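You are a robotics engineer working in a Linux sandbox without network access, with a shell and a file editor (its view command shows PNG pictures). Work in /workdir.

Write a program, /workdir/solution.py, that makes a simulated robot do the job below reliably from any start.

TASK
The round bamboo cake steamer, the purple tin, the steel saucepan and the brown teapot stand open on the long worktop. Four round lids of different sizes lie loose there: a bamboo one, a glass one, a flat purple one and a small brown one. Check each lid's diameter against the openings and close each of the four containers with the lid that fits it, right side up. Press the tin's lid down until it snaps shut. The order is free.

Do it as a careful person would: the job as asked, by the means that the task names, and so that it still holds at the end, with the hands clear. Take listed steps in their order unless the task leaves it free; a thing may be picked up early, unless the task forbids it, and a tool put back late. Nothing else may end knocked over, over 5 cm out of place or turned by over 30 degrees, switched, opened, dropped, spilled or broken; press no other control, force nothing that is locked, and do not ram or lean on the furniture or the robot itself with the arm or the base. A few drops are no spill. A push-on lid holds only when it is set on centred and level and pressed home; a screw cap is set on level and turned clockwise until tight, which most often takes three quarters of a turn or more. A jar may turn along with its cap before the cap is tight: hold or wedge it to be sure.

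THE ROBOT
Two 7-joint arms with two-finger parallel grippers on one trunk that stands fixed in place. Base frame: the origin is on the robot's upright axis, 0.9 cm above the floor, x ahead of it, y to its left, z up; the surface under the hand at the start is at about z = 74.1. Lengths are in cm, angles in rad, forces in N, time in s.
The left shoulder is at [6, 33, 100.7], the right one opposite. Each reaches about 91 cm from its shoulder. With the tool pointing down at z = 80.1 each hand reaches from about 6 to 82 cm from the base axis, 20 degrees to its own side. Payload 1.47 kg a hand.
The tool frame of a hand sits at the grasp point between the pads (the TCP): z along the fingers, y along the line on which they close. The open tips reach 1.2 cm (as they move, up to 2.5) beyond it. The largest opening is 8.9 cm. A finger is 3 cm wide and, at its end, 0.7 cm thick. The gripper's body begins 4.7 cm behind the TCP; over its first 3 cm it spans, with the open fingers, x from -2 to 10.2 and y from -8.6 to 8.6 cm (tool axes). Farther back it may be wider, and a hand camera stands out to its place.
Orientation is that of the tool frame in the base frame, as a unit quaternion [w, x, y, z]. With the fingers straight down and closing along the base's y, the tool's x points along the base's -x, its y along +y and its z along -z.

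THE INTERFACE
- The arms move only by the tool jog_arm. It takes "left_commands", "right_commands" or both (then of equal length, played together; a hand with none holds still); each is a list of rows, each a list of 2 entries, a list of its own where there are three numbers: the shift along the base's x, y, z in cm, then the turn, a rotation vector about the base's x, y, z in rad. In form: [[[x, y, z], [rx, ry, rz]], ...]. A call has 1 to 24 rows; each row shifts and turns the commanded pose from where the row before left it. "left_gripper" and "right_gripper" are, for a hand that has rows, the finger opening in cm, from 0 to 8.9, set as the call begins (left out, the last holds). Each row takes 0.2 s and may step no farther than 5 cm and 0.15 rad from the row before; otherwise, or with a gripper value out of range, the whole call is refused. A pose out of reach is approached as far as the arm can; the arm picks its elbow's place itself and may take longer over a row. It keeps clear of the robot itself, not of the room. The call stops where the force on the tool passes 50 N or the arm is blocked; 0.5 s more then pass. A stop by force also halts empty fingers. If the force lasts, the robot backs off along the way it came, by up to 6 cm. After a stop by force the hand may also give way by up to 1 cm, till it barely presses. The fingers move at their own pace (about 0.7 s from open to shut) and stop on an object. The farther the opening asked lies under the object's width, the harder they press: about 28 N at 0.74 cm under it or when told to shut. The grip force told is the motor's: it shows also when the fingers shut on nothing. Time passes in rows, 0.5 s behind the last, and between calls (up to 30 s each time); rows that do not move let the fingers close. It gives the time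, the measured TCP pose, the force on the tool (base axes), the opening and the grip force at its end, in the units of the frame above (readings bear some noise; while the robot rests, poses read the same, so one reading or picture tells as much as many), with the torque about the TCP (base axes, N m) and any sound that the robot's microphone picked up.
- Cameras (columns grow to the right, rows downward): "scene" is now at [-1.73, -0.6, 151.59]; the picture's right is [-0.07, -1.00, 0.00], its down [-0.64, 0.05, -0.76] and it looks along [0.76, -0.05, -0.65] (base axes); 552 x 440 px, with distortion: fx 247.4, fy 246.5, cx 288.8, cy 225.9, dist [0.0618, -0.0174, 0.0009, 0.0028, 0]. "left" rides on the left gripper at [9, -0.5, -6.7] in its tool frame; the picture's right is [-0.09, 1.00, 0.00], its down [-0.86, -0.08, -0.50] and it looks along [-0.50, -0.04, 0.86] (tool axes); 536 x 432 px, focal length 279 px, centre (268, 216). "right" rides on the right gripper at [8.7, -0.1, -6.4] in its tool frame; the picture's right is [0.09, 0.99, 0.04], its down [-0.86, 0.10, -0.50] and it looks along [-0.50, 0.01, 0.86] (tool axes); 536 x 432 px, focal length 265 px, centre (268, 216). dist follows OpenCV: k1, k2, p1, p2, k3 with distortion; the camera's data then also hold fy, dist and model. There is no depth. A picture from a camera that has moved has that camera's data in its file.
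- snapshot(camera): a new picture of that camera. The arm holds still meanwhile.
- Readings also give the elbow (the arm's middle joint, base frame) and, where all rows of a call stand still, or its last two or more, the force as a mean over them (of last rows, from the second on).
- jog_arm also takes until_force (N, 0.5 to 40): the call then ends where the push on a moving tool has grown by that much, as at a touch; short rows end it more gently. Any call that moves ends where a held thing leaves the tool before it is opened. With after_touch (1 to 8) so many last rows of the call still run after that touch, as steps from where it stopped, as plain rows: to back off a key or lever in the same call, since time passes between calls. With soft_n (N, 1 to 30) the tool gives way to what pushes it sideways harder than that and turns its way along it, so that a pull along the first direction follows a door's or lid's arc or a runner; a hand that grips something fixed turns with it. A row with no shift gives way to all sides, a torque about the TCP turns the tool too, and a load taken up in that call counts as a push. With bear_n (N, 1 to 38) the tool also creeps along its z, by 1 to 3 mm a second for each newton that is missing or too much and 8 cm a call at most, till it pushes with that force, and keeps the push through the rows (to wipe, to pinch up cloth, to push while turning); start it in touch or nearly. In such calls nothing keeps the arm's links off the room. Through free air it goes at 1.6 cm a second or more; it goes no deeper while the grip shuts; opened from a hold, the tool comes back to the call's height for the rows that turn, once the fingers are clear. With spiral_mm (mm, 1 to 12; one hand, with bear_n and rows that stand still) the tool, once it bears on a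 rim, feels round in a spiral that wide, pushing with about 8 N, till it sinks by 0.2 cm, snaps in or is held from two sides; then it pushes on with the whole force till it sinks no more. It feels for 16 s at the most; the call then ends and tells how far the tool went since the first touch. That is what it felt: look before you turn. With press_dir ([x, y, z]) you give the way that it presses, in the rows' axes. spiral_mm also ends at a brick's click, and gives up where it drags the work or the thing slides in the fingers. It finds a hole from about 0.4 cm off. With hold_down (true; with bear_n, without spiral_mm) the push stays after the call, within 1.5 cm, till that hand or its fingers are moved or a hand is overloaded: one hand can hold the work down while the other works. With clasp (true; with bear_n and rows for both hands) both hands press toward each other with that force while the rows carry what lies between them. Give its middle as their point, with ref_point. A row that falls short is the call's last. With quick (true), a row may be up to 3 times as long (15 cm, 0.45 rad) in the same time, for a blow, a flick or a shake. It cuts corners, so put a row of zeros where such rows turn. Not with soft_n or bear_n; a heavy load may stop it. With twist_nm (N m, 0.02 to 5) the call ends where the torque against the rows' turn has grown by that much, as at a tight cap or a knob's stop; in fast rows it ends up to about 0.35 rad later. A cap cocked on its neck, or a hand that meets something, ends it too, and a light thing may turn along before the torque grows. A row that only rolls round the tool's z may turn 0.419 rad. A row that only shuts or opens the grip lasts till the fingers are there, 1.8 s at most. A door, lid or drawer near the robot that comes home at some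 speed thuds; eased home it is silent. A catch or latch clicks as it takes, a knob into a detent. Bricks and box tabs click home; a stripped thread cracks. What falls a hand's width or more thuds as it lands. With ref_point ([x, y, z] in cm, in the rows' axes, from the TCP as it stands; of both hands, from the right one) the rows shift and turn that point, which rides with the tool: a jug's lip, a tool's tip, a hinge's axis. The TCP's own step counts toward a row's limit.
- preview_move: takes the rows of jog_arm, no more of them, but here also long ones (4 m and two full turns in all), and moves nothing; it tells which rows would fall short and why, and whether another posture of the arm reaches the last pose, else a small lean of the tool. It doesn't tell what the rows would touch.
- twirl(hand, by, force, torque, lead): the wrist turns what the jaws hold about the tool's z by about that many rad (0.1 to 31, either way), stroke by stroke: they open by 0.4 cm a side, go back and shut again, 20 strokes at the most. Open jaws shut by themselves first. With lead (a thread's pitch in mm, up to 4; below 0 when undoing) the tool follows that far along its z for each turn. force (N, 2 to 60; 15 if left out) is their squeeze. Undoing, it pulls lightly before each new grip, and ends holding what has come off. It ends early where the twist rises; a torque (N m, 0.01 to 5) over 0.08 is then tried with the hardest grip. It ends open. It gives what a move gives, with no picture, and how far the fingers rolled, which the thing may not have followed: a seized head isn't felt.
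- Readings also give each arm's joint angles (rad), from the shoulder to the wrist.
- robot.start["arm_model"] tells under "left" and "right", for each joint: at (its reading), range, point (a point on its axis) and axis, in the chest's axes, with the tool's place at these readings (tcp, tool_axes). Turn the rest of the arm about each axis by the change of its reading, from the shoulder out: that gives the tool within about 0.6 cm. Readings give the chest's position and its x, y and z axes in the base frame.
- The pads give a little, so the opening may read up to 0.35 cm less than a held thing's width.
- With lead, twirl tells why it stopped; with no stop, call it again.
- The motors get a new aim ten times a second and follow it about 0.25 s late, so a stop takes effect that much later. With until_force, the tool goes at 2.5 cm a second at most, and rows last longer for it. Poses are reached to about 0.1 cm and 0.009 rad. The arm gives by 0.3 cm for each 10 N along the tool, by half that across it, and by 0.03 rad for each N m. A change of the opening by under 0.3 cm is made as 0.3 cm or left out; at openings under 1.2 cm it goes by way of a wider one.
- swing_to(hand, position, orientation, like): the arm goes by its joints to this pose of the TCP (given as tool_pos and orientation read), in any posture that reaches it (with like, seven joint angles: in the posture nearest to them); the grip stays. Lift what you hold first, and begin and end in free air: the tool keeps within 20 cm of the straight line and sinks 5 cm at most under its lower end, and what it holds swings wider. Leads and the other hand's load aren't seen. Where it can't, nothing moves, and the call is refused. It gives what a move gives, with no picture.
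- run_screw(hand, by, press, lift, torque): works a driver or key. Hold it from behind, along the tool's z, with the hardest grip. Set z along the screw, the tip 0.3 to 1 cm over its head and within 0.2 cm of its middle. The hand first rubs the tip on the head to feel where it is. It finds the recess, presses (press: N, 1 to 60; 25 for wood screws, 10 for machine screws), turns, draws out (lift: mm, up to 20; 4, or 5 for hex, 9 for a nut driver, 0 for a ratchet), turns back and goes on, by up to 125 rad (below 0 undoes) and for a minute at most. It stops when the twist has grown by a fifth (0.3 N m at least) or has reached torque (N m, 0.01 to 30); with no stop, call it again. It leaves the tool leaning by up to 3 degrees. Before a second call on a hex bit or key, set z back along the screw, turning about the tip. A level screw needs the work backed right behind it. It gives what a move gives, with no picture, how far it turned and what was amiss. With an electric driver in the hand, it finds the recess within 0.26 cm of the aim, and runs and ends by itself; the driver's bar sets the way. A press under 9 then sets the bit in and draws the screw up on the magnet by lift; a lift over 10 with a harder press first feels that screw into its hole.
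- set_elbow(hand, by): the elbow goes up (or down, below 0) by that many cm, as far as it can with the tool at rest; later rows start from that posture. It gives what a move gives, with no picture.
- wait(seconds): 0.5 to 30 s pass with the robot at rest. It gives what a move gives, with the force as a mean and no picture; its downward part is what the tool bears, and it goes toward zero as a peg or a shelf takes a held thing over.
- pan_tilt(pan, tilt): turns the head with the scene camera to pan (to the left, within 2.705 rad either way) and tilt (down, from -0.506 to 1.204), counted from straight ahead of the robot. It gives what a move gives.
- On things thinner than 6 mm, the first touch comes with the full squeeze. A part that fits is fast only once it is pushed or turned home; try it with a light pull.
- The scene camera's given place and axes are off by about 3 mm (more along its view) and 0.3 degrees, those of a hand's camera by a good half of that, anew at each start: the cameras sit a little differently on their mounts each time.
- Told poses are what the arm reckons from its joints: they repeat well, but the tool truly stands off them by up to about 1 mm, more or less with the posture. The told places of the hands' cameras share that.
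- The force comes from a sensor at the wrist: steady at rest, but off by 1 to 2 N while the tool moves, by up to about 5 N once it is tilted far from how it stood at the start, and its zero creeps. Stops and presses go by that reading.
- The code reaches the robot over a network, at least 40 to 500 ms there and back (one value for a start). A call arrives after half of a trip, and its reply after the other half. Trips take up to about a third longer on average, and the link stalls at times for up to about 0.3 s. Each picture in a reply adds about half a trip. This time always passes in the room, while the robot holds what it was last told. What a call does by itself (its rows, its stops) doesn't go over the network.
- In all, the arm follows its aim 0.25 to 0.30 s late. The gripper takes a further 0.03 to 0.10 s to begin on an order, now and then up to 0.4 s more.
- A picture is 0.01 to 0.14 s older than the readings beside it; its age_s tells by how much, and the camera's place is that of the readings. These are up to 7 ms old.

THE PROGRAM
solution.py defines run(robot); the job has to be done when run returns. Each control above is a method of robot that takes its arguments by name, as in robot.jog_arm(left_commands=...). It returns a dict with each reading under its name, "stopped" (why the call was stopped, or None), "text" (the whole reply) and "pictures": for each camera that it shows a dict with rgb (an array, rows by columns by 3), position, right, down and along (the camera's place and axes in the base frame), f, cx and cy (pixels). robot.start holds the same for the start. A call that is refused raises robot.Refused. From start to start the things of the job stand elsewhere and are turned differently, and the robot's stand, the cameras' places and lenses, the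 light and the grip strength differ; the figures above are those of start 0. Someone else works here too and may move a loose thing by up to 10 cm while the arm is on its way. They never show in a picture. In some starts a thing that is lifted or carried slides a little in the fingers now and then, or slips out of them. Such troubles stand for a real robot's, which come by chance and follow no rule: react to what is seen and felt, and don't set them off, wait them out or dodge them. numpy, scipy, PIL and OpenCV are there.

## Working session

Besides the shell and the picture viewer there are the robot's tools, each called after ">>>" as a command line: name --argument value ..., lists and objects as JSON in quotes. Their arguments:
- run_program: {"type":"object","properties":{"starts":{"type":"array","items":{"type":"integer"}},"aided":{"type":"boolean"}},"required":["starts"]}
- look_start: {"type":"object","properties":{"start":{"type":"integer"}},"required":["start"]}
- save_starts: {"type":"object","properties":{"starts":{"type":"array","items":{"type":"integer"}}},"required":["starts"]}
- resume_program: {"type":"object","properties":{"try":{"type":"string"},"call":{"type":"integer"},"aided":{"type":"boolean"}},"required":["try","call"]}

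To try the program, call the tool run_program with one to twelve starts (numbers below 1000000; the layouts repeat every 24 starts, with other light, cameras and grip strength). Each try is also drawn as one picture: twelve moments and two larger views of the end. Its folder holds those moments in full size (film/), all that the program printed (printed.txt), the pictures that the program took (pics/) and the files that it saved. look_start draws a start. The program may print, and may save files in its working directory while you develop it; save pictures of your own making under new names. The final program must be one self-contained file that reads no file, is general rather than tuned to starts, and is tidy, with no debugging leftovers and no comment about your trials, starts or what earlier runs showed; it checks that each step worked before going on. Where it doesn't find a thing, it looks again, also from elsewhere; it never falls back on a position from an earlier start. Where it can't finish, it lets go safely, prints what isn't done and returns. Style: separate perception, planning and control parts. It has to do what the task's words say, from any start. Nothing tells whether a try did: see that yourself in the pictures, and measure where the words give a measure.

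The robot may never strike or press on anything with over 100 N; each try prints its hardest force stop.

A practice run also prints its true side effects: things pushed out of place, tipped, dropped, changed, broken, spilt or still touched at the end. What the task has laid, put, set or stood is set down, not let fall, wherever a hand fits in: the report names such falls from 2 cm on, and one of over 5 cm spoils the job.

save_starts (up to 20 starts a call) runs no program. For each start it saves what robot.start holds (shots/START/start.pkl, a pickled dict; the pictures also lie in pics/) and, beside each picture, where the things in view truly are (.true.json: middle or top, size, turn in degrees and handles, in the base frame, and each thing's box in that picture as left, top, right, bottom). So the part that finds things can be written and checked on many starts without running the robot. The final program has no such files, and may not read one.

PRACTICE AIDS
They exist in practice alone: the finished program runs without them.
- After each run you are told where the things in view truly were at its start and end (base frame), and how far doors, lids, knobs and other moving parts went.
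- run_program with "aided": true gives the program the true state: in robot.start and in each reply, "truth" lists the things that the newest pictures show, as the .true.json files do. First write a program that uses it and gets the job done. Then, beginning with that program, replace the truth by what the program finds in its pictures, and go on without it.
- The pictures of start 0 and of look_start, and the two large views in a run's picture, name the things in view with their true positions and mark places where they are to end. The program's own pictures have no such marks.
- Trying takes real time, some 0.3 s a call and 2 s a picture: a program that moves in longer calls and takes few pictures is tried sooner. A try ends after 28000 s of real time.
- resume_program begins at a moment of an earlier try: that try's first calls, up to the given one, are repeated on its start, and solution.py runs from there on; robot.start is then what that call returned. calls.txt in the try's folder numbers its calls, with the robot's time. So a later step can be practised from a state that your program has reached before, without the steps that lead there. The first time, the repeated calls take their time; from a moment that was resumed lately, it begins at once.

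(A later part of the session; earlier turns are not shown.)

```bash
cd /workdir && cat build.sh && ./build.sh && wc -l solution.py && awk 'length>120' solution.py | wc -l && sed -n 1,520p solution.py
```

```text
#!/bin/sh
cd /workdir/src; cat [1-6]0_*.py "$@" > ../solution.py; cd /tmp; python -c "exec(open('/workdir/solution.py').read())" && wc -l /workdir/solution.py
1493 /workdir/solution.py
1493 solution.py
0
"""Close a steamer, a tin, a saucepan and a teapot with the lids that fit them.

Everything is found as circles in the camera pictures. Lids with a handle or knob
are carried by one hand; the flat lid is clasped between both and then pressed home.
Lengths are in cm, angles in rad and forces in N, in the robot's base frame.
"""
from collections import Counter
from contextlib import suppress
from dataclasses import dataclass, replace
from functools import cached_property
from itertools import count, product

import cv2
import numpy as np
from scipy.ndimage import gaussian_filter1d, maximum_filter1d
from scipy.optimize import linear_sum_assignment
from scipy.spatial.transform import Rotation

DEG = np.pi / 180
UP = np.array([0.0, 0.0, 1.0])
HANDS = ("left", "right")
SIDE = {"left": 1.0, "right": -1.0}


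class StepFailed(Exception):
    """A step did not have the effect that it should have had."""


def heading(angle):
    """The level unit vector at this angle from straight ahead."""
    return np.array([np.cos(angle), np.sin(angle), 0.0])


def level(vector):
    """The vector without its vertical part."""
    return np.array([vector[0], vector[1], 0.0])


def level_distance(a, b):
    return float(np.hypot(a[0] - b[0], a[1] - b[1]))


# ------------------------------------------------------------------ the robot's shape

CAMERA_AHEAD = np.diag([1.0, -1.0, -1.0])    # fingers down, hand camera on the far side
HALF_FINGER = 1.5
FINGER_THICKNESS = 0.7
WIDE_OPEN = 8.9
SHOULDER = {hand: np.array([6.0, 33.0 * SIDE[hand], 100.7]) for hand in HANDS}
WRIST = np.array([-7.6, 0.0, -24.7])         # in the tool frame, with the last joint in its middle


@dataclass(frozen=True)
class Pose:
    """A hand's TCP: the fingers lean by tilt toward the heading yaw, and by roll to its left."""
    position: np.ndarray
    yaw: float
    tilt: float
    roll: float = 0.0

    @staticmethod
    def from_reading(position, quaternion):
        return Pose.from_axes(position, Rotation.from_quat([*quaternion[1:], quaternion[0]]).as_matrix())

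    @staticmethod
    def from_axes(position, axes):
        yaw, roll, pitch = Rotation.from_matrix(axes @ CAMERA_AHEAD).as_euler("ZXY")
        return Pose(np.array(position, float), yaw, -pitch, roll)

    @property
    def axes(self):
        return Rotation.from_euler("ZXY", [self.yaw, self.roll, -self.tilt]).as_matrix() @ CAMERA_AHEAD

    def shifted(self, shift):
        return replace(self, position=self.position + shift)

    def at_height(self, z):
        return self.shifted((z - self.position[2]) * UP)

    def toward(self, other, share):
        """The pose that lies this share of the way to the other one."""
        mine = (self.position, self.yaw, self.tilt, self.roll)
        theirs = (other.position, other.yaw, other.tilt, other.roll)
        return Pose(*(a + share * (b - a) for a, b in zip(mine, theirs)))

    def to_base(self, points):
        return np.asarray(points) @ self.axes.T + self.position

    def to_tool(self, points):
        return (np.asarray(points) - self.position) @ self.axes

    def placing(self, tool_point, place):
        """This pose, shifted so that a point given in the tool frame lies at the place."""
        return self.shifted(place - self.to_base(tool_point))


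def tip_length(opening):
    """How far the finger tips reach beyond the TCP: they swing on links 5.5 cm long."""
    return np.sqrt(5.5 ** 2 - (opening / 2 - 0.9) ** 2) - 3.0


def lowest_tip(opening):
    """The point, in the tool frame, between the lower corners of a leaning hand's tips."""
    return np.array([-HALF_FINGER, 0.0, tip_length(opening)])


def hand_balls(opening):
    """Fingers, linkage, body and camera as balls (x, y, z, radius) in the tool frame."""
    tip, half = tip_length(opening), opening / 2
    balls = [(9.0, 0, -7.6, 2.6), (6.0, 0, -10.5, 2.0)]
    balls += [(0, 0, z, 4.4) for z in (-14.0, -18.0, -22.0, -26.0)]
    for side in (-1, 1):
        balls += [(x, side * (half + 0.4), tip - back, 0.8) for x in (-0.8, 0.8) for back in (0.7, 1.9, 3.1)]
        balls += [(0, side * (half + 1.0), tip - 2.6, 1.0), (0, side * (half + 1.3), tip - 4.4, 1.4),
                  (0, side * (half + 2.5), tip - 6.2, 1.7), (0, side * (half / 2 + 3.0), tip / 2 - 7.7, 1.8),
                  (0, side * (half / 2 + 1.4), tip / 2 - 6.3, 1.6), (0, side * 2.4, -10.5, 3.6)]
    return np.array(balls)


def joint_axes(model, angles):
    """An arm's joint axes at these angles: a point on each, from the shoulder, and their directions."""
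    points, axes = np.array(model["point"], float), np.array(model["axis"], float)
    for i, change in enumerate(np.subtract(angles, model["at"])):
        turn = Rotation.from_rotvec(change * axes[i])
        points[i:], axes[i:] = turn.apply(points[i:] - points[i]) + points[i], turn.apply(axes[i:])
    return points - points[0], axes


def arm_balls(hand, model, angles):
    """An arm's links as balls in the base frame: their centres and their radii."""
    points, axes = joint_axes(model, angles)
    elbow, wrist = points[3], points[5]
    elbow_out, forearm_back, wrist_out = SIDE[hand] * axes[3:6]
    links = [(-8 * axes[1], 8 * axes[1], 7.0),
             (points[0], points[2], 7.5),
             (elbow - 2 * elbow_out, elbow + 8 * elbow_out, 7.5),
             (elbow + 6 * elbow_out, wrist + 32 * forearm_back + 4 * elbow_out, 6.0),
             (wrist + 36 * forearm_back, wrist + 13 * forearm_back, 5.5),
             (wrist + 15 * forearm_back + wrist_out, wrist + 5 * forearm_back + 7 * wrist_out, 4.8),
             (wrist - 3.5 * wrist_out, wrist + 7.5 * wrist_out, 5.7)]
    centres = np.vstack([np.linspace(start, end, 7) for start, end, _ in links])
    return SHOULDER[hand] + centres, np.repeat([radius for _, _, radius in links], 7)


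def stretch(hand, pose):
    """How far the wrist is from the shoulder, at best, with the hand at this pose."""
    fingers = pose.axes[:, 2]
    offset = pose.position + WRIST[2] * fingers - SHOULDER[hand]
    along = offset @ fingers
    return np.hypot(along, np.linalg.norm(offset - along * fingers) + WRIST[0])


def bearing(hand, place):
    """The heading from the hand's shoulder to the place."""
    offset = place - SHOULDER[hand]
    return np.arctan2(offset[1], offset[0])


# ------------------------------------------------------------------ the things

AROUND = np.linspace(0, 2 * np.pi, 120, endpoint=False)

# Tints: weights of red, green and blue.
LIGHT = (0.33, 0.34, 0.33)
DARK = (-0.33, -0.34, -0.33)
YELLOW = (0.9, 0.4, -1.0)
ORANGE = (1.1, 0.0, -0.45)
UNLIT_CLAY = (-1.0, -0.3, 0.3)
PALE = (0.0, 1.0, 0.0)
VIOLET = (0.4, -1.3, 1.2)

# Colours: the ranges of hue (degrees), saturation and brightness.
BAMBOO = ((12, 80), (0.15, 1.0), (0.1, 9.0))
BROWN = ((0, 50), (0.2, 1.0), (0.2, 9.0))
PURPLE = ((215, 360), (0.1, 1.0), (0.0, 9.0))
STEEL = ((0, 360), (0.0, 0.32), (0.0, 9.0))


@dataclass(frozen=True)
class Ring:
    """A circle round a thing's axis that shows in pictures."""
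    radius: float
    height: float
    tint: tuple = None      # ends at the ring on the way outward; without one, any change of colour counts
    line: bool = False      # the tint shows as a thin line instead
    walled: bool = False    # a wall of the same colour lies under it, so that only its far side shows
    on_knob: bool = False


@dataclass(frozen=True)
class Paint:
    """A circle round a thing's axis on which it has its typical colour."""
    radius: float
    height: float
    colour: tuple
    on_wall: bool = False


@dataclass(frozen=True)
class Handle:
    """A lid's knob or loop, and how the fingers stand when they close on it."""
    width: float
    opening: float
    tip_height: float       # the tips go this low unless they touch the lid before
    tip_behind: float       # their lower corners stand this far short of the lid's axis
    is_loop: bool = False


@dataclass(frozen=True)
class Kind:
    """The usual shape of a thing. Its first ring is a lid's edge or a container's rim."""
    name: str
    rings: tuple
    paint: Paint
    body: tuple             # radius and height
    arms: tuple = ()        # spout and handle, as upright cylinders: distance, radius, bottom, top
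    lip: float = 0.0        # how far a seated lid reaches below the rim
    handle: Handle = None
    snaps: bool = False

    @property
    def opening(self):
        """How far the fingers are open as they come to a lid of this kind."""
        return self.handle.opening if self.handle else 0.0


STEAMER = Kind("steamer", (Ring(10.03, 7.05, YELLOW, walled=True), Ring(9.17, 7.05, DARK)),
               Paint(9.5, 7.05, BAMBOO), body=(10.1, 7.1))
SAUCEPAN = Kind("saucepan", (Ring(8.95, 9.2, LIGHT),), Paint(6.5, 9.2, STEEL), body=(9.0, 9.3))
TEAPOT = Kind("teapot", (Ring(3.85, 11.6, UNLIT_CLAY),), Paint(5.0, 10.5, BROWN), body=(7.0, 11.7),
              arms=((8.0, 1.8, 3.5, 10.5), (10.0, 1.4, 4.5, 11.0), (12.0, 1.1, 6.0, 12.0)))
TIN = Kind("tin", (Ring(5.79, 16.75, LIGHT, line=True),), Paint(5.9, 13.0, PURPLE, on_wall=True), body=(5.9, 16.8))
BAMBOO_LID = Kind("bamboo lid", (Ring(10.03, 3.0, YELLOW, walled=True),), Paint(6.0, 3.7, BAMBOO),
                  body=(10.1, 4.0), lip=0.7, handle=Handle(0.8, 3.5, 3.4, 0.6, is_loop=True))
GLASS_LID = Kind("glass lid", (Ring(8.97, 1.0), Ring(8.12, 1.4), Ring(7.86, 1.05, DARK)), Paint(8.5, 1.2, STEEL),
                 body=(9.0, 3.0), lip=0.5, handle=Handle(4.05, 6.0, 3.3, 1.0))
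BROWN_LID = Kind("brown lid", (Ring(4.3, 0.9), Ring(0.82, 3.67, ORANGE, on_knob=True)), Paint(3.0, 1.7, BROWN),
                 body=(4.3, 3.0), lip=0.8, handle=Handle(1.95, 3.5, 1.3, 0.55))
PURPLE_LID = Kind("purple lid", (Ring(6.39, 1.1, VIOLET, walled=True), Ring(5.62, 1.2, PALE)),
                  Paint(6.0, 1.2, PURPLE), body=(6.4, 1.2), lip=0.75, snaps=True)
CONTAINERS = (STEAMER, SAUCEPAN, TEAPOT, TIN)
LIDS = (PURPLE_LID, BROWN_LID, BAMBOO_LID, GLASS_LID)


@dataclass(frozen=True)
class Thing:
    """A thing as it was seen."""
    kind: Kind
    centre: np.ndarray      # of its first ring
    scale: float = 1.0      # its size against the usual one
    lean: tuple = (0.0, 0.0)
    turn: float = 0.0       # the heading of its loop, or of its spout and handle
    support: float = 0.0    # the share of its rings, where in view, that showed as edges
    cover: float = 0.0      # the share of the way round on which they did

    @property
    def radius(self):
        return self.scale * self.kind.rings[0].radius

    @property
    def foot(self):
        return self.centre - self.scale * self.kind.rings[0].height * UP

    @property
    def skew(self):
        """How far its lean lifts its first ring on one side."""
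        return self.radius * np.hypot(*self.lean)

    def shifted(self, shift):
        return replace(self, centre=self.centre + shift)

    def standing_at(self, foot):
        return replace(self.shifted(foot - self.foot), lean=(0.0, 0.0))

    def seated_on(self, container):
        return self.standing_at(container.centre - self.scale * self.kind.lip * UP)

    def circle(self, radius, height):
        """Points of a circle round its axis; radius and height are those at the usual size."""
        around = radius * np.column_stack([np.cos(AROUND), np.sin(AROUND)])
        rise = height - self.kind.rings[0].height
        lean = np.asarray(self.lean)
        return self.centre + self.scale * np.column_stack([around + rise * lean, rise - around @ lean])

    def hull(self, margin):
        """Points round its body, from the foot up to the first ring."""
        radius = self.kind.body[0] + margin
        return np.vstack([self.circle(radius, height) for height in (self.kind.lip / 2, self.kind.rings[0].height)])


# ------------------------------------------------------------------ perception

FAINTEST_EDGE = 0.008   # the change of colour in a pixel, where white is 1
MOUNT_ERROR = {"left": 0.2, "right": 0.2, "scene": 0.7}    # how far off a camera may see a place
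EDGE_ERROR = 2.0        # pixels; generous, since the errors of neighbouring edge points go together
LEAST_SUPPORT = 0.45
LOOP_TOP = 5.05
WORKTOP_MIDDLE = np.array([60.0, 0.0, 75.0])    # roughly: where the first search is centred
ANYWHERE = 70.0
NEARBY = 13.0           # somewhat farther than someone else moves a thing
MOST_CHANGE = 0.45      # shadows and reflections alter a thing's picture by less than this
ASKEW = 0.05            # about how far a lid may lean in the fingers or on a rim


class View:
    """A picture, the camera that took it, and which parts of it are hidden by the robot."""

    def __init__(self, camera, picture):
        self.camera = camera
        self.position = np.array(picture["position"], float)
        self.axes = np.array([picture[axis] for axis in ("right", "down", "along")], float)
        self.focal = np.array([picture["f"], picture.get("fy", picture["f"])], float)
        self.middle = np.array([picture["cx"], picture["cy"]], float) - 0.5
        self.distortion = np.array(picture.get("dist", np.zeros(5)), float)
        rgb = np.asarray(picture["rgb"], np.float32)
        self.colours = cv2.GaussianBlur(rgb / max(np.percentile(rgb, 99), 1.0), (0, 0), 0.7).astype(np.float32)
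        self.clear = np.ones(rgb.shape[:2], np.float32)

    def _bend(self, flat):
        """Apply the lens's distortion."""
        if not self.distortion.any():
            return flat
        k1, k2, p1, p2, k3 = self.distortion
        x, y = np.moveaxis(flat, -1, 0)
        r2 = np.minimum(x * x + y * y, 3.0)
        radial = 1 + r2 * (k1 + r2 * (k2 + r2 * k3))
        return np.stack([x * radial + 2 * p1 * x * y + p2 * (r2 + 2 * x * x),
                         y * radial + 2 * p2 * x * y + p1 * (r2 + 2 * y * y)], -1)

    def project(self, points):
        local = (np.asarray(points) - self.position) @ self.axes.T
        return self._bend(local[..., :2] / np.maximum(local[..., 2:], 0.1)) * self.focal + self.middle

    def pixels_per_cm(self, point):
        return self.focal[0] / max(np.linalg.norm(point - self.position), 5.0)

    def facing(self, circle):
        """How squarely an upright wall along this circle faces the camera, from -1 to 1."""
        sights = self.position - circle
        return (sights[:, 0] * np.cos(AROUND) + sights[:, 1] * np.sin(AROUND)) / np.linalg.norm(sights, axis=1)

    def rays(self, pixels):
        """Unit vectors along which these pixels look."""
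        flat = bent = (pixels - self.middle) / self.focal
        for _ in range(4):
            flat = flat + bent - self._bend(flat)
        rays = np.column_stack([flat, np.ones(len(flat))]) @ self.axes
        return rays / np.linalg.norm(rays, axis=1, keepdims=True)

    def on_level(self, rays, z):
        """Where these rays meet the level plane at this height."""
        return self.position + rays * (z - self.position[2]) / np.minimum(rays[:, 2:], -0.01)

    def outline(self, points):
        return cv2.convexHull(np.clip(self.project(points), -1e4, 1e4).round().astype(np.int32))

    def hide_balls(self, centres, radii):
        rows, columns = self.clear.shape
        grid = np.mgrid[1.5:rows:4, 1.5:columns:4][::-1]
        offsets = centres - self.position
        tangents = np.sum(offsets ** 2, axis=1) - (radii + MOUNT_ERROR[self.camera]) ** 2
        outside = tangents > 0
        hit = self.rays(grid.reshape(2, -1).T) @ offsets[outside].T > np.sqrt(tangents[outside])
        free = ~hit.any(axis=1).reshape(grid.shape[1:])
        self.clear *= cv2.resize(free.astype(np.float32), (columns, rows))

    def hide_thing(self, thing):
        cv2.fillConvexPoly(self.clear, self.outline(thing.hull(0.35)), 0.0)

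    def colours_at(self, pixels):
        return self._read(self.colours, pixels).reshape(*pixels.shape[:-1], 3)

    def shows(self, pixels):
        return self._read(self.clear, pixels).reshape(pixels.shape[:-1]) > 0.9

    @staticmethod
    def _read(layer, pixels):
        return cv2.remap(layer, pixels.reshape(len(pixels), -1, 2).astype(np.float32), None, cv2.INTER_LINEAR)

    @cached_property
    def gradients(self):
        return [cv2.Scharr(self.colours, -1, *order, scale=1 / 32) for order in ((1, 0), (0, 1))]

    @cached_property
    def edges(self):
        """The rays through the pixels on edges, and the rays one pixel farther along each edge."""
        dx, dy = self.gradients
        grain = max(np.median(np.hypot(dx, dy).max(axis=2)), 0.003)
        thin = cv2.Canny(*((d / grain * 100).astype(np.int16) for d in (dx, dy)), 200, 350, L2gradient=True)
        rows, columns = np.nonzero((thin > 0) & (self.clear > 0.9))
        cos2, sin2 = (cv2.GaussianBlur(part.sum(axis=2), (0, 0), 1.5)[rows, columns]
                      for part in (dx * dx - dy * dy, 2 * dx * dy))
        across = np.arctan2(sin2, cos2) / 2
        pixels = np.column_stack([columns, rows])
        return self.rays(pixels), self.rays(pixels + np.column_stack([-np.sin(across), np.cos(across)]))


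class Trace:
    """What one view shows along short spokes across one ring of a thing: the edge points near it."""

    def __init__(self, view, thing, ring, leeway):
        self.view, self.ring = view, ring
        self.pixels = self._pixels(thing)
        tangents = np.roll(self.pixels, -1, axis=0) - np.roll(self.pixels, 1, axis=0)
        self.outward = tangents[:, ::-1] * [-1, 1] / (np.linalg.norm(tangents, axis=1, keepdims=True) + 1e-9)
        self.reach = max(leeway * view.pixels_per_cm(thing.centre), 2.0)
        self.steps = np.arange(-np.ceil(self.reach) - 3, np.ceil(self.reach) + 3.1, 0.5)
        spokes = self.pixels[:, None] + self.steps[:, None] * self.outward[:, None]
        self.in_view = view.shows(spokes[:, np.abs(self.steps) <= 2]).all(axis=1)
        if ring.walled:
            self.in_view &= view.facing(thing.circle(ring.radius, ring.height)) < 0.0
        colours = gaussian_filter1d(view.colours_at(spokes), 0.7, axis=0, mode="wrap")
        if ring.line:
            change = -8 * gaussian_filter1d(colours, 2.0, axis=1, order=2, mode="nearest", truncate=6)
        else:
            change = -2 * gaussian_filter1d(colours, 1.4, axis=1, order=1, mode="nearest")
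        strength = change @ ring.tint if ring.tint else np.sqrt(np.mean(change ** 2, axis=2))
        self.strength = np.maximum(strength, 0) * view.shows(spokes)

    def _pixels(self, thing):
        return self.view.project(thing.circle(self.ring.radius, self.ring.height))

    def crossings(self, thing):
        """How far out, in pixels, this thing's ring would cross each spoke."""
        return np.sum((self._pixels(thing) - self.pixels) * self.outward, axis=1)

    @cached_property
    def edge(self):
        """Which spokes cross an edge, and how far out."""
        before, here, after = self.strength[:, :-2], self.strength[:, 1:-1], self.strength[:, 2:]
        steps = self.steps[1:-1]
        peaks = here * ((here >= before) & (here > after) & (np.abs(steps) <= self.reach))
        best = (np.arange(len(peaks)), np.argmax(peaks * np.exp(-(steps / self.reach) ** 2), axis=1))
        between = (after[best] - before[best]) / np.maximum(2 * here[best] - before[best] - after[best], 1e-9)
        return self.in_view & (peaks[best] > FAINTEST_EDGE), steps[best[1]] + between / 4

    def misses(self, thing):
        found, places = self.edge
        return (self.crossings(thing) - places)[found]

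    def hits(self, thing):
        found, places = self.edge
        return found & (np.abs(self.crossings(thing) - places) < 0.8)


def align(view, thing, leeway, growth):
    """The thing, shifted and sized within these limits so that its rings meet the most edges in the view."""
    grid = np.mgrid[-8:9, -8:9, -4:5].reshape(3, -1).T
    cell = leeway / 8

    def changed(cells):
        return replace(thing, centre=thing.centre + cell * level(cells), scale=thing.scale + growth * cells[2] / 4)

    scores = -0.02 * np.sum(grid ** 2, axis=1)
    for ring in thing.kind.rings:
        trace = Trace(view, thing, ring, 1.5 * leeway + growth * thing.radius)
        edginess = gaussian_filter1d(trace.strength ** 2 / (trace.strength ** 2 + 9 * FAINTEST_EDGE ** 2),
                                     0.5 + cell * view.pixels_per_cm(thing.centre), axis=1)
        crossings = grid @ np.array([trace.crossings(changed(unit)) for unit in np.eye(3)])
        columns = np.clip(np.round(2 * (crossings - trace.steps[0])), 0, len(trace.steps) - 1).astype(int)
        scores += edginess[np.arange(len(edginess)), columns].sum(axis=1)
    return changed(grid[np.argmax(scores)])


def fit(guess, views, leeway=0.8, height=0.5, size=0.002, lean=0.0):
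    """Fit a thing's rings to the views. Height, size and lean tell how unsure the guess is of these.

    Each camera may see the thing in a slightly different place; the result lies between them.
    """
    cameras = sorted({view.camera for view in views})
    mounts = np.repeat([MOUNT_ERROR[camera] for camera in cameras], 3) * (len(cameras) > 1)
    spreads = np.array([5.0, 5.0, height, size, lean, lean, *mounts])
    unknowns = np.flatnonzero(spreads)

    def placed(state, camera=None):
        change = state * spreads
        shift = change[6:].reshape(-1, 3)[cameras.index(camera)] if camera else 0.0
        return replace(guess, centre=guess.centre + change[:3] + shift, scale=guess.scale + change[3],
                       lean=tuple(change[4:6]))

    def misses(state):
        things = {camera: placed(state, camera) for camera in cameras}
        return np.concatenate([trace.misses(things[trace.view.camera]) for trace in traces])

    state = np.zeros(len(spreads))
    expected = [align(view, guess, leeway, 2 * np.hypot(size, height / np.linalg.norm(guess.centre - view.position)))
                for view in views]
    widest = 0.15 + lean * guess.radius
    for share, tolerance in ((1.0, 2.0), (0.7, 1.2), (0.4, 0.8), (0.0, 0.6)):
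        traces = [Trace(view, thing, ring, share * widest)
                  for view, thing in zip(views, expected) for ring in guess.kind.rings]
        for _ in range(2):
            miss = misses(state)
            slopes = np.column_stack([(misses(state + 1e-3 * unit) - miss) / 1e-3
                                      for unit in np.eye(len(state))[unknowns]])
            step = np.zeros(len(unknowns))
            for slack in tolerance * np.array([4, 2, 1, 1]):
                weighted = slopes.T / (1 + ((miss + slopes @ step) / slack) ** 2) / EDGE_ERROR ** 2
                step = -np.linalg.solve(weighted @ slopes + np.eye(len(step)), weighted @ miss + state[unknowns])
            state[unknowns] += step
        expected = [placed(state, view.camera) for view in views]
    hits = np.array([trace.hits(placed(state, trace.view.camera)) for trace in traces])
    weights = np.array([trace.ring.radius for trace in traces])
    in_view = max(weights @ [trace.in_view.sum() for trace in traces], 1.0)
    return replace(placed(state), support=weights @ hits.sum(axis=1) / in_view, cover=hits.any(axis=0).mean())


def votes_for_centre(guess, views, bins):
    """How much edge curves round each cell near the guess as its first ring would."""
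    votes = np.zeros((len(bins) - 1, len(bins) - 1))
    for view in views:
        rays, next_rays = view.edges
        points = view.on_level(rays, guess.centre[2])
        along = view.on_level(next_rays, guess.centre[2]) - points
        lengths = np.linalg.norm(along, axis=1) + 1e-9
        for side in (-1, 1):
            offsets = points + side * guess.radius * np.cross(along, UP) / lengths[:, None] - guess.centre
            votes += np.histogram2d(offsets[:, 0], offsets[:, 1], bins, weights=np.minimum(lengths, 0.3))[0]
    return cv2.GaussianBlur(votes, (0, 0), 1.3) - cv2.GaussianBlur(votes, (0, 0), 4.0)
```

```bash
cd /workdir && sed -n 520,1000p solution.py
```

```text
def likely_places(guess, views, distance, height, size):
    """The likeliest places for the thing within this distance of the guess."""
    bins = np.arange(-distance, distance + 0.1, 0.5)
    variants = [replace(guess.shifted(rise * UP), scale=guess.scale + growth)
                for rise in ((-height, 0, height) if height > 0.5 else (0,))
                for growth in ((-size, 0, size) if size > 0.01 else (0,))]
    votes = np.array([votes_for_centre(variant, views, bins) for variant in variants])
    most = votes.max(axis=0)
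    peaks = np.argwhere((most > 0) & (most == cv2.dilate(most, np.ones((9, 9)))))
    peaks = peaks[np.argsort(-most[tuple(peaks.T)])[:5]]
    return [variants[np.argmax(votes[:, i, j])].shifted(level(bins[[i, j]] + 0.25)) for i, j in peaks]


def has_its_colour(thing, views):
    """False if the views show a colour there that the thing does not have."""
    paint = thing.kind.paint
    circle = thing.circle(paint.radius, paint.height)
    colours = []
    for view in views:
        pixels = view.project(circle)
        colours.extend(view.colours_at(pixels)[view.shows(pixels) & (not paint.on_wall or view.facing(circle) > 0.2)])
    if len(colours) < 15:
        return True
    shades = cv2.cvtColor(np.array([colours]), cv2.COLOR_RGB2HSV)[0]
    least, most = np.transpose(paint.colour)
    return np.all((least <= shades) & (shades <= most), axis=1).mean() > 0.35


def find(guess, views, distance=0.0, height=0.4, size=0.002, lean=0.0, cover=0.4):
    """The thing as the views show it, at the guess or within this distance of it, or else None."""
    def confirmed(place):
        thing = fit(place, views, 0.8, height, size, lean)
        if (thing.support > LEAST_SUPPORT and thing.cover > cover and has_its_colour(thing, views)
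                and abs(thing.foot[2] - guess.foot[2]) < 0.5 + 1.5 * height
                and abs(thing.scale - guess.scale) < 0.01 + 2 * size):
            return thing
        return None

    unmoved = confirmed(guess)
    if not distance or (unmoved and unmoved.support > 0.7):
        return unmoved
    things = [unmoved, *map(confirmed, likely_places(guess, views, distance, height, size))]
    return max(filter(None, things), key=lambda thing: thing.support * thing.cover, default=None)


def find_held(lid, views):
    """The lid as it now sits in the fingers, or else None.

    A container's outline can pass for its edge, so it counts as unmoved unless it has clearly slid down or tilted.
    """
    bare = replace(lid, kind=replace(lid.kind, rings=tuple(ring for ring in lid.kind.rings if not ring.on_knob)))
    seen = find(bare, views, height=0.5, lean=ASKEW, cover=0.25)
    if not seen or seen.skew < 0.2:
        seen = find(bare, views, height=0.3, cover=0.25)
    unmoved = fit(bare, views, leeway=0.1, height=0.05)
    has_slid = seen and seen.support > unmoved.support + 0.1 and seen.centre[2] < lid.centre[2] + 0.2
    if not has_slid and unmoved.support > 0.55 and unmoved.cover > 0.25:
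        seen = unmoved
    return seen and replace(seen, kind=lid.kind)


def arms_turn(thing, views):
    """The heading in which a teapot's spout and handle stand out from it."""
    orange, seen = np.zeros((2, len(AROUND)))
    for view in views:
        for distance, _, bottom, top in thing.kind.arms:
            for height in np.linspace(bottom + 1, top - 1, 4):
                pixels = view.project(thing.circle(distance, height))
                red, _, blue = view.colours_at(pixels).T
                orange += view.shows(pixels) * np.clip((red - blue) / (red + blue + 0.05), 0.1, 0.3)
                seen += view.shows(pixels)
    both_ends = np.prod(((orange + 0.2) / (seen + 1)).reshape(2, -1), axis=0)
    return AROUND[np.argmax(gaussian_filter1d(both_ends, 1, mode="wrap")
                            - gaussian_filter1d(both_ends, 6, mode="wrap"))]


def loop_turn(lid, view):
    """The heading of a lid's loop: the way along which the two edges of a plain strip run."""
    turns = np.arange(0, 180) * DEG
    along, across = np.mgrid[-1.7:1.71:0.1, -0.6:0.61:0.05]
    scores = []
    for turn in turns:
        strip = (along[..., None] * heading(turn) + across[..., None] * heading(turn + np.pi / 2)
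                 + (LOOP_TOP - 0.15 * along[..., None] ** 2) * UP)
        light = view.colours_at(view.project(lid.foot + lid.scale * strip)) @ LIGHT
        edges = np.abs(np.diff(light, axis=1).mean(axis=0))
        roughness = np.abs(np.diff(light[:, 7:-7], axis=0)).mean()
        scores.append(np.sqrt(edges[:8].max() * edges[-8:].max()) - roughness)
    return turns[np.argmax(gaussian_filter1d(scores, 2.0, mode="wrap"))]


def change_at(thing, before, after):
    """The share of the thing's edges that have changed between two views from one place."""
    region = np.zeros_like(before.clear)
    cv2.fillConvexPoly(region, before.outline(thing.hull(1.0)), 1.0)
    in_view = region * cv2.erode(before.clear * after.clear, np.ones((3, 3))) > 0.9
    if in_view.sum() <= 0.15 * region.sum():
        return 0.0
    edges, later_edges = (np.dstack(view.gradients)[in_view] / FAINTEST_EDGE for view in (before, after))
    old, new, difference = (np.sum(each ** 2, axis=1) for each in (edges, later_edges, edges - later_edges))
    return np.average(np.minimum(difference / (old + new + 6), 1), weights=np.clip(old, 1e-6, 100))


def with_turn(thing, views):
    """The thing with the heading of its loop or spout, if it has one, taken from the views."""
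    if thing.kind.arms:
        return replace(thing, turn=arms_turn(thing, views))
    if thing.kind.handle and thing.kind.handle.is_loop:
        loop = thing.circle(2.0, LOOP_TOP)
        best = max(views, key=lambda view: view.shows(view.project(loop)).mean() ** 4 * view.pixels_per_cm(loop[0]))
        return replace(thing, turn=loop_turn(thing, best))
    return thing


class Worktop:
    """Keeps track of where the things are."""

    def __init__(self):
        self.things = {}
        self.middle = WORKTOP_MIDDLE

    def __getitem__(self, kind):
        return self.things[kind]

    def note(self, thing):
        self.things[thing.kind] = thing

    def among(self, kinds):
        return [self[kind] for kind in kinds if kind in self.things]

    def others(self, kind):
        return [thing for thing in self.things.values() if thing.kind != kind]

    def beneath(self, kind):
        """The container on or over which this lid is, if any."""
        lid = self.things.get(kind)
        if kind in LIDS and lid and lid.foot[2] > self.middle[2] + 5.0:
            return next((container for container in self.among(CONTAINERS)
                         if level_distance(container.centre, lid.centre) < container.radius), None)
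        return None

    def looseness(self, kind):
        """About how far this thing may lean."""
        return ASKEW if self.beneath(kind) else 0.0

    def uncovered(self):
        """All kinds of things but the containers whose rims lie under a lid."""
        covered = [container.kind for container in map(self.beneath, LIDS) if container]
        return [kind for kind in LIDS + CONTAINERS if kind not in covered]

    def follow(self, thing):
        """Note a thing's new place. A lid that has gone far at its height has gone with its container."""
        container, shift = self.beneath(thing.kind), thing.centre - self[thing.kind].centre
        if container and abs(shift[2]) < 1.5 and np.linalg.norm(shift) > 3.0:
            self.note(container.shifted(level(shift)))
        self.note(thing)

    def note_release(self, lid):
        """Expect a lid that has left the hands on whatever was under it."""
        self.note(lid)
        container = self.beneath(lid.kind)
        z = lid.seated_on(container).foot[2] if container else self.middle[2]
        self.note(lid.standing_at(level(lid.foot) + z * UP))

    def search(self, views):
        """Look for everything all over the views, and tell which kinds were not found."""
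        missing = [kind for kind in LIDS if not self.search_for(kind, views)]
        return missing + [kind for kind in CONTAINERS if kind in self.uncovered() and not self.search_for(kind, views)]

    def search_for(self, kind, views):
        if kind in self.things:
            thing = next(filter(None, self._searches(self[kind], views)), None)
            if thing:
                self.follow(with_turn(thing, views))
        else:
            guess = Thing(kind, np.zeros(3)).standing_at(self.middle)
            thing = find(guess, views, ANYWHERE, height=0.5 if len(self.things) > 2 else 1.2, size=0.04, cover=0.6)
            if thing:
                self.note(with_turn(thing, views))
                feet = [other.foot[2] for other in self.things.values() if not self.beneath(other.kind)]
                self.middle = level(self.middle) + np.median(feet) * UP
        return thing is not None

    def _searches(self, known, views):
        """Look for a known thing near its last place, then all over the worktop, and for a lid on the containers."""
        yield find(known, views, NEARBY, lean=self.looseness(known.kind), cover=0.55)
        yield find(known.standing_at(self.middle), views, ANYWHERE, cover=0.55)
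        for container in self.among(CONTAINERS) if known.kind in LIDS else ():
            if container.kind in self.uncovered() and not find(container, views, cover=0.55):
                yield find(known.seated_on(container), views, container.radius, height=0.6, lean=ASKEW, cover=0.55)

    def moved(self, before, now):
        """The kinds of things whose places look different in these two views from the head."""
        return [kind for kind, thing in self.things.items() if change_at(thing, before, now) > MOST_CHANGE]


# ------------------------------------------------------------------ planning

LONGEST_STRETCH = 63.6
TRAVEL_HEIGHT = 25.0            # of an empty hand above the worktop, clear of the tin
LIFT = 3.8                      # how high a lid is held above its place, or above its seat
HEADROOM = 3.0                  # between a carried lid and what it passes over
CAMERA_DOWN = 30 * DEG          # the hand's tilt at which its camera looks straight down
PINCH_TILT = 15 * DEG           # keeps the wrist bent, and so away from its singular posture
CLASP_TILT = 45 * DEG
CLASP_GAP = 1.2                 # between each hand and a flat lid before they close in
PARKED = {hand: Pose(np.array([44.0, 35.0 * SIDE[hand], 112.0]), 0.0, CAMERA_DOWN) for hand in HANDS}
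LOOKOUTS = [PARKED] + [{hand: Pose(np.array([x, y * SIDE[hand], z]), 0.0, CAMERA_DOWN) for hand in HANDS}
                       for x, y, z in ((62.0, 18.0, 112.0), (46.0, 16.0, 110.0), (64.0, 34.0, 114.0))]
# Where a lid is tried in its seat, one after the other, and how far it may then seem to stay above it.
SEAT_TRIES = [(np.zeros(3), 0.35), *((0.3 * heading(angle * DEG), 0.35) for angle in (0, 180, 90, 270)),
              (np.zeros(3), 0.6)]


def match_lids(lids, containers):
    """For each kind of container, the lid whose diameter just covers its opening."""
    overlaps = 2 * np.add.outer([-container.radius for container in containers], [lid.radius for lid in lids])
    rows, columns = linear_sum_assignment(np.minimum(np.abs(overlaps - 0.6), 3) ** 2)
    return {containers[i].kind: lids[j] for i, j in zip(rows, columns) if -0.9 < overlaps[i, j] < 2.0}


def cylinders(things):
    """The room that the things take up, as upright cylinders (x, y, radius, top)."""
    parts = []
    for thing in things:
        radius, height = thing.kind.body
        shapes = [(0.0, radius, height)] + [(0.0, 2.2, height + 2.7)] * bool(thing.kind.handle)
        shapes += [(end * distance, radius, top) for distance, radius, _, top in thing.kind.arms for end in (-1, 1)]
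        for distance, radius, top in thing.scale * np.array(shapes):
            parts.append([*(thing.foot + distance * heading(thing.turn))[:2], radius, thing.foot[2] + top])
    return np.array(parts).reshape(-1, 4)


def gaps(lid, obstacles):
    """The level gap between the lid's edge and each of the cylinders."""
    return np.linalg.norm(obstacles[:, :2] - lid.centre[:2], axis=1) - obstacles[:, 2] - lid.radius


def clearance(pose, opening, obstacles):
    """How near the hand or its wrist comes to any of the cylinders."""
    balls = np.vstack([hand_balls(opening), [(WRIST[0], y, WRIST[2], 6.0) for y in (-6.0, 0.0, 6.0)]])
    centres = pose.to_base(balls[:, :3])[:, None]
    beside = np.linalg.norm(centres[..., :2] - obstacles[:, :2], axis=2) - obstacles[:, 2]
    above = centres[..., 2] - obstacles[:, 3]
    return np.min(np.hypot(np.maximum(beside, 0), np.maximum(above, 0)) - balls[:, 3:], initial=99.0)


@dataclass(frozen=True)
class Grasp:
    """A way to take a lid: one hand pinches its handle, or two shut hands clasp its edge."""
    hands: tuple
    yaw: float
    tilt: float

    def poses(self, lid, above=0.0):
        foot, handle = lid.foot + above * UP, lid.kind.handle
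        if handle:
            behind = handle.tip_behind * (45 * DEG - self.tilt) / (45 * DEG - PINCH_TILT)
            tips = foot + lid.scale * handle.tip_height * UP - behind * heading(self.yaw)
            return {self.hands[0]: Pose(foot, self.yaw, self.tilt).placing(lowest_tip(handle.width), tips)}
        to_left = (lid.radius + CLASP_GAP) * heading(self.yaw + np.pi / 2)
        return {hand: Pose(foot, self.yaw - side * 12 * DEG, self.tilt, -side * 20 * DEG)
                .placing(lowest_tip(0.0) + [0.0, side * FINGER_THICKNESS, 0.0], foot + side * to_left)
                for hand, side in SIDE.items()}

    def turned(self, by):
        return replace(self, yaw=self.yaw + by)

    def aligned(self, lid):
        """The nearest grasp whose fingers lie along the lid's loop, if it has one."""
        is_loop = lid.kind.handle and lid.kind.handle.is_loop
        return self.turned((lid.turn - self.yaw + np.pi / 2) % np.pi - np.pi / 2) if is_loop else self

    def turned_to(self, container):
        """The same hold, turned the way in which the arms reach the container best."""
        return replace(self, yaw=bearing(self.hands[0], container.centre)) if len(self.hands) == 1 else self

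    def slack(self, lid, top):
        """How much farther the arms could stretch, from the lid up to this height."""
        return LONGEST_STRETCH - max(stretch(hand, each) for hand, pose in self.poses(lid).items()
                                     for each in (pose, pose.at_height(top)))

    def room(self, lid, obstacles):
        return min(clearance(pose, lid.kind.opening, obstacles) for pose in self.poses(lid).values())


def possible_grasps(lid):
    """Grasps for the lid, each with how awkward it is for the arms."""
    if not lid.kind.handle:
        for turn, lean in product(range(-30, 31, 10), (0, 4, 8, 12)):
            yield Grasp(HANDS, turn * DEG, CLASP_TILT + lean * DEG), (3 * abs(turn) + 4 * lean) * DEG
        return
    for hand, lean in product(HANDS, range(0, 36, 5)):
        ahead = bearing(hand, lid.centre)
        turns = np.arange(-90, 91, 7.5) * DEG
        if lid.kind.handle.is_loop:
            turns = (lid.turn - ahead) % np.pi - np.array([0, np.pi])
        for turn in turns[np.abs(turns) < 105 * DEG]:
            yield Grasp((hand,), ahead + turn, PINCH_TILT + lean * DEG), abs(turn) + 4 * lean * DEG


def choose_grasp(lid, container, obstacles):
    """The easiest grasp that keeps clear of the other things and also reaches the container."""
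    top = container.foot[2] + TRAVEL_HEIGHT
    options = []
    for grasp, awkwardness in possible_grasps(lid):
        slack = min(grasp.slack(lid, top), grasp.turned_to(container).slack(lid.seated_on(container), top))
        room = grasp.room(lid, obstacles)
        way = sum(level_distance(SHOULDER[grasp.hands[0]], thing.centre) for thing in (lid, container))
        if slack > 0 and room > 0:
            options.append((awkwardness + 0.1 * way + 0.4 * max(2.0 - slack, 0) + max(2.5 - room, 0) ** 2, grasp))
    if not options:
        raise StepFailed("no hand has the room and the reach for it")
    return min(options, key=lambda option: option[0])[1]


def way_out(lid, obstacles):
    """The shortest level shift that takes the lid out from under whatever overhangs it."""
    tall = obstacles[obstacles[:, 3] > lid.foot[2] + 6.8]
    low = obstacles[obstacles[:, 3] > lid.foot[2] + 2.5]

    def gap(shift, parts):
        return np.min(gaps(lid.shifted(shift), parts), initial=99.0)

    def cost(shift):
        crowding = max(1.3 - gap(shift, tall), 0) + max(min(gap(0.0, low), 0.5) - gap(shift, low), 0)
        return 10 * crowding + np.linalg.norm(shift) + 0.7 * max(-shift[0], 0)

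    return min((length * heading(angle) for length in np.arange(0, 12.1, 0.5) for angle in AROUND[::4]), key=cost)


def free_place(grasp, lid, obstacles):
    """The nearest station on the lid's level where there is room for it and for the hands."""
    turns = np.array([0, 30, -30, 60, -60] if lid.kind.handle else [0]) * DEG
    for length, angle, turn in product(np.arange(0, 15.1, 0.5), AROUND[::4], turns):
        place = lid.shifted(length * heading(angle))
        turned = grasp.turned_to(place).turned(turn)
        if (place.centre[0] > lid.centre[0] - 2.0 and np.all(gaps(place, obstacles) > 0.7)
                and turned.room(place, obstacles) > 0.5):
            return turned, place
    raise StepFailed("there is no free place for the lid")


def route(grasp, lid, container, obstacles):
    """Stations, each a grasp with the lid in it, from above the lid's place to over the container.

    The lid climbs late and no higher than it must, so that it cannot fall far. Two hands climb along a slope.
    """
    shift, turn = level(container.centre - lid.centre), grasp.turned_to(container).yaw - grasp.yaw
    room = min(grasp.room(lid, obstacles), 2.5)

    def station(share, rise):
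        return grasp.turned(share * turn), lid.shifted(share * shift + rise * UP)

    def is_clear(turned, carried):
        tops = obstacles[gaps(carried, obstacles) < 1.2, 3]
        return np.all(tops + HEADROOM < carried.foot[2] + 0.25) and turned.room(carried, obstacles) >= room

    shares = np.linspace(0, 1, 25)
    needed = [next(rise for rise in count(LIFT, 0.5) if is_clear(*station(share, rise))) for share in shares]
    rises = np.maximum.accumulate(maximum_filter1d(needed, 3))
    climb = np.argmax(shares * (rises[-1] - rises))
    low = [station(share, rises[climb]) for share in ((0.0, shares[climb]) if lid.kind.handle else (0.0,))]
    return low + [station(share, rises[-1]) for share in (shares[climb], 1.0)]


def within_reach(hand, pose):
    """The pose, with the hand leaning farther if the arm cannot reach it otherwise."""
    while stretch(hand, pose) > LONGEST_STRETCH + 0.5 and pose.tilt < 70 * DEG:
        pose = replace(pose, tilt=pose.tilt + 2 * DEG)
    return pose


def reaching(hand, tips, least_tilt):
    """The pose with the shut finger tips at this place that leans no more than the arm's reach demands."""
    for tilt in np.arange(least_tilt, 66 * DEG, 3 * DEG):
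        pose = Pose(tips, bearing(hand, tips), tilt).placing(lowest_tip(0.0), tips)
        if stretch(hand, pose) < LONGEST_STRETCH - 1.0:
            return pose
    raise StepFailed("it is out of reach")


def nearer_hand(thing):
    return "left" if thing.centre[1] > 0 else "right"


def inspection_poses(hand, lid):
    """Two poses above a lid from which the hand's camera sees how it leans."""
    ahead = heading(bearing(hand, lid.centre))
    return [reaching(hand, lid.centre + height * UP - back * ahead, CAMERA_DOWN)
            for height, back in ((11.0, 1.0), (14.0, 11.0))]


# ------------------------------------------------------------------ control

MAX_ROWS = 24
NO_TURN = [0.0, 0.0, 0.0]
STILL = [[0.0, 0.0, 0.0], NO_TURN]
CREEP = 0.1     # a row's length where a touch is expected
TOUCH = 3.0
SET_DOWN = 4.0
BUMP = 6.0
CLASP_FORCE = 10.0
HARDEST_PRESS = 37.0


class FellShort(StepFailed):
    """An arm could not follow its rows."""


class Arms:
    """Moves the hands, takes pictures and keeps the robot's latest readings."""

    def __init__(self, robot):
        self.robot = robot
        self.state = robot.start
        self.model = robot.start["arm_model"]
        self.snap_heard = False

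    def pose(self, hand):
        return Pose.from_reading(self.state[hand + "_tool_pos"], self.state[hand + "_orientation"])

    def opening(self, hand):
        return self.state[hand + "_grip_width"]

    def force(self, hand):
        return np.array(self.state[hand + "_force"], float)

    def angles(self, hand):
        return np.array(self.state[hand + "_joint angles"], float)

    def view(self, camera):
        view = View(camera, self.robot.snapshot(camera=camera)["pictures"][camera])
        for hand in HANDS:
            balls = hand_balls(self.opening(hand))
            view.hide_balls(self.pose(hand).to_base(balls[:, :3]), balls[:, 3])
            view.hide_balls(*arm_balls(hand, self.model[hand], self.angles(hand)))
        return view

    def _call(self, control, **arguments):
        """Make one call. Tell whether an asked-for touch ended it; any other stop is a failure."""
        try:
            self.state = getattr(self.robot, control)(**arguments)
        except self.robot.Refused as refusal:
            raise StepFailed(f"a move was refused: {refusal}") from refusal
        self.snap_heard |= any(sound in str(self.state.get("heard")) for sound in ("snap", "click"))
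        stopped = self.state["stopped"]
        if stopped and "as was asked" not in stopped:
            raise StepFailed(stopped)
        if not stopped and "out of reach" in self.state["text"]:
            raise FellShort("a pose was out of reach")
        return bool(stopped)

    def jog(self, rows, opening=None, **options):
        """Play each hand's rows, and tell whether a touch ended them."""
        total = len(next(iter(rows.values())))
        for part in np.array_split(np.arange(total), np.ceil(total / MAX_ROWS)):
            arguments = {hand + "_commands": [rows[hand][i] for i in part] for hand in rows}
            if opening is not None:
                arguments.update({hand + "_gripper": float(opening) for hand in rows})
            if self._call("jog_arm", **arguments, **options):
                return True
        return False

    def move(self, goals, stride=4.5, swing=0.14, **options):
        """Take each hand along a straight line to its pose, easing in and out."""
        starts = {hand: self.pose(hand) for hand in goals}
        strides = 0.0
        for hand, goal in goals.items():
            start = starts[hand]
            turn = abs(goal.yaw - start.yaw) + np.hypot(goal.tilt - start.tilt, goal.roll - start.roll)
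            strides = max(strides, np.linalg.norm(goal.position - start.position) / stride, turn / swing)
        steps = np.array([0.5, *np.ones(max(int(np.ceil(strides)) - 1, 0)), 0.5])
        shares = np.concatenate([[0.0], np.cumsum(steps) / steps.sum()])
        rows = {}
        for hand, goal in goals.items():
            path = [starts[hand].toward(goal, share) for share in shares]
            rows[hand] = [[(b.position - a.position).tolist(),
                           Rotation.from_matrix(b.axes @ a.axes.T).as_rotvec().tolist()]
```

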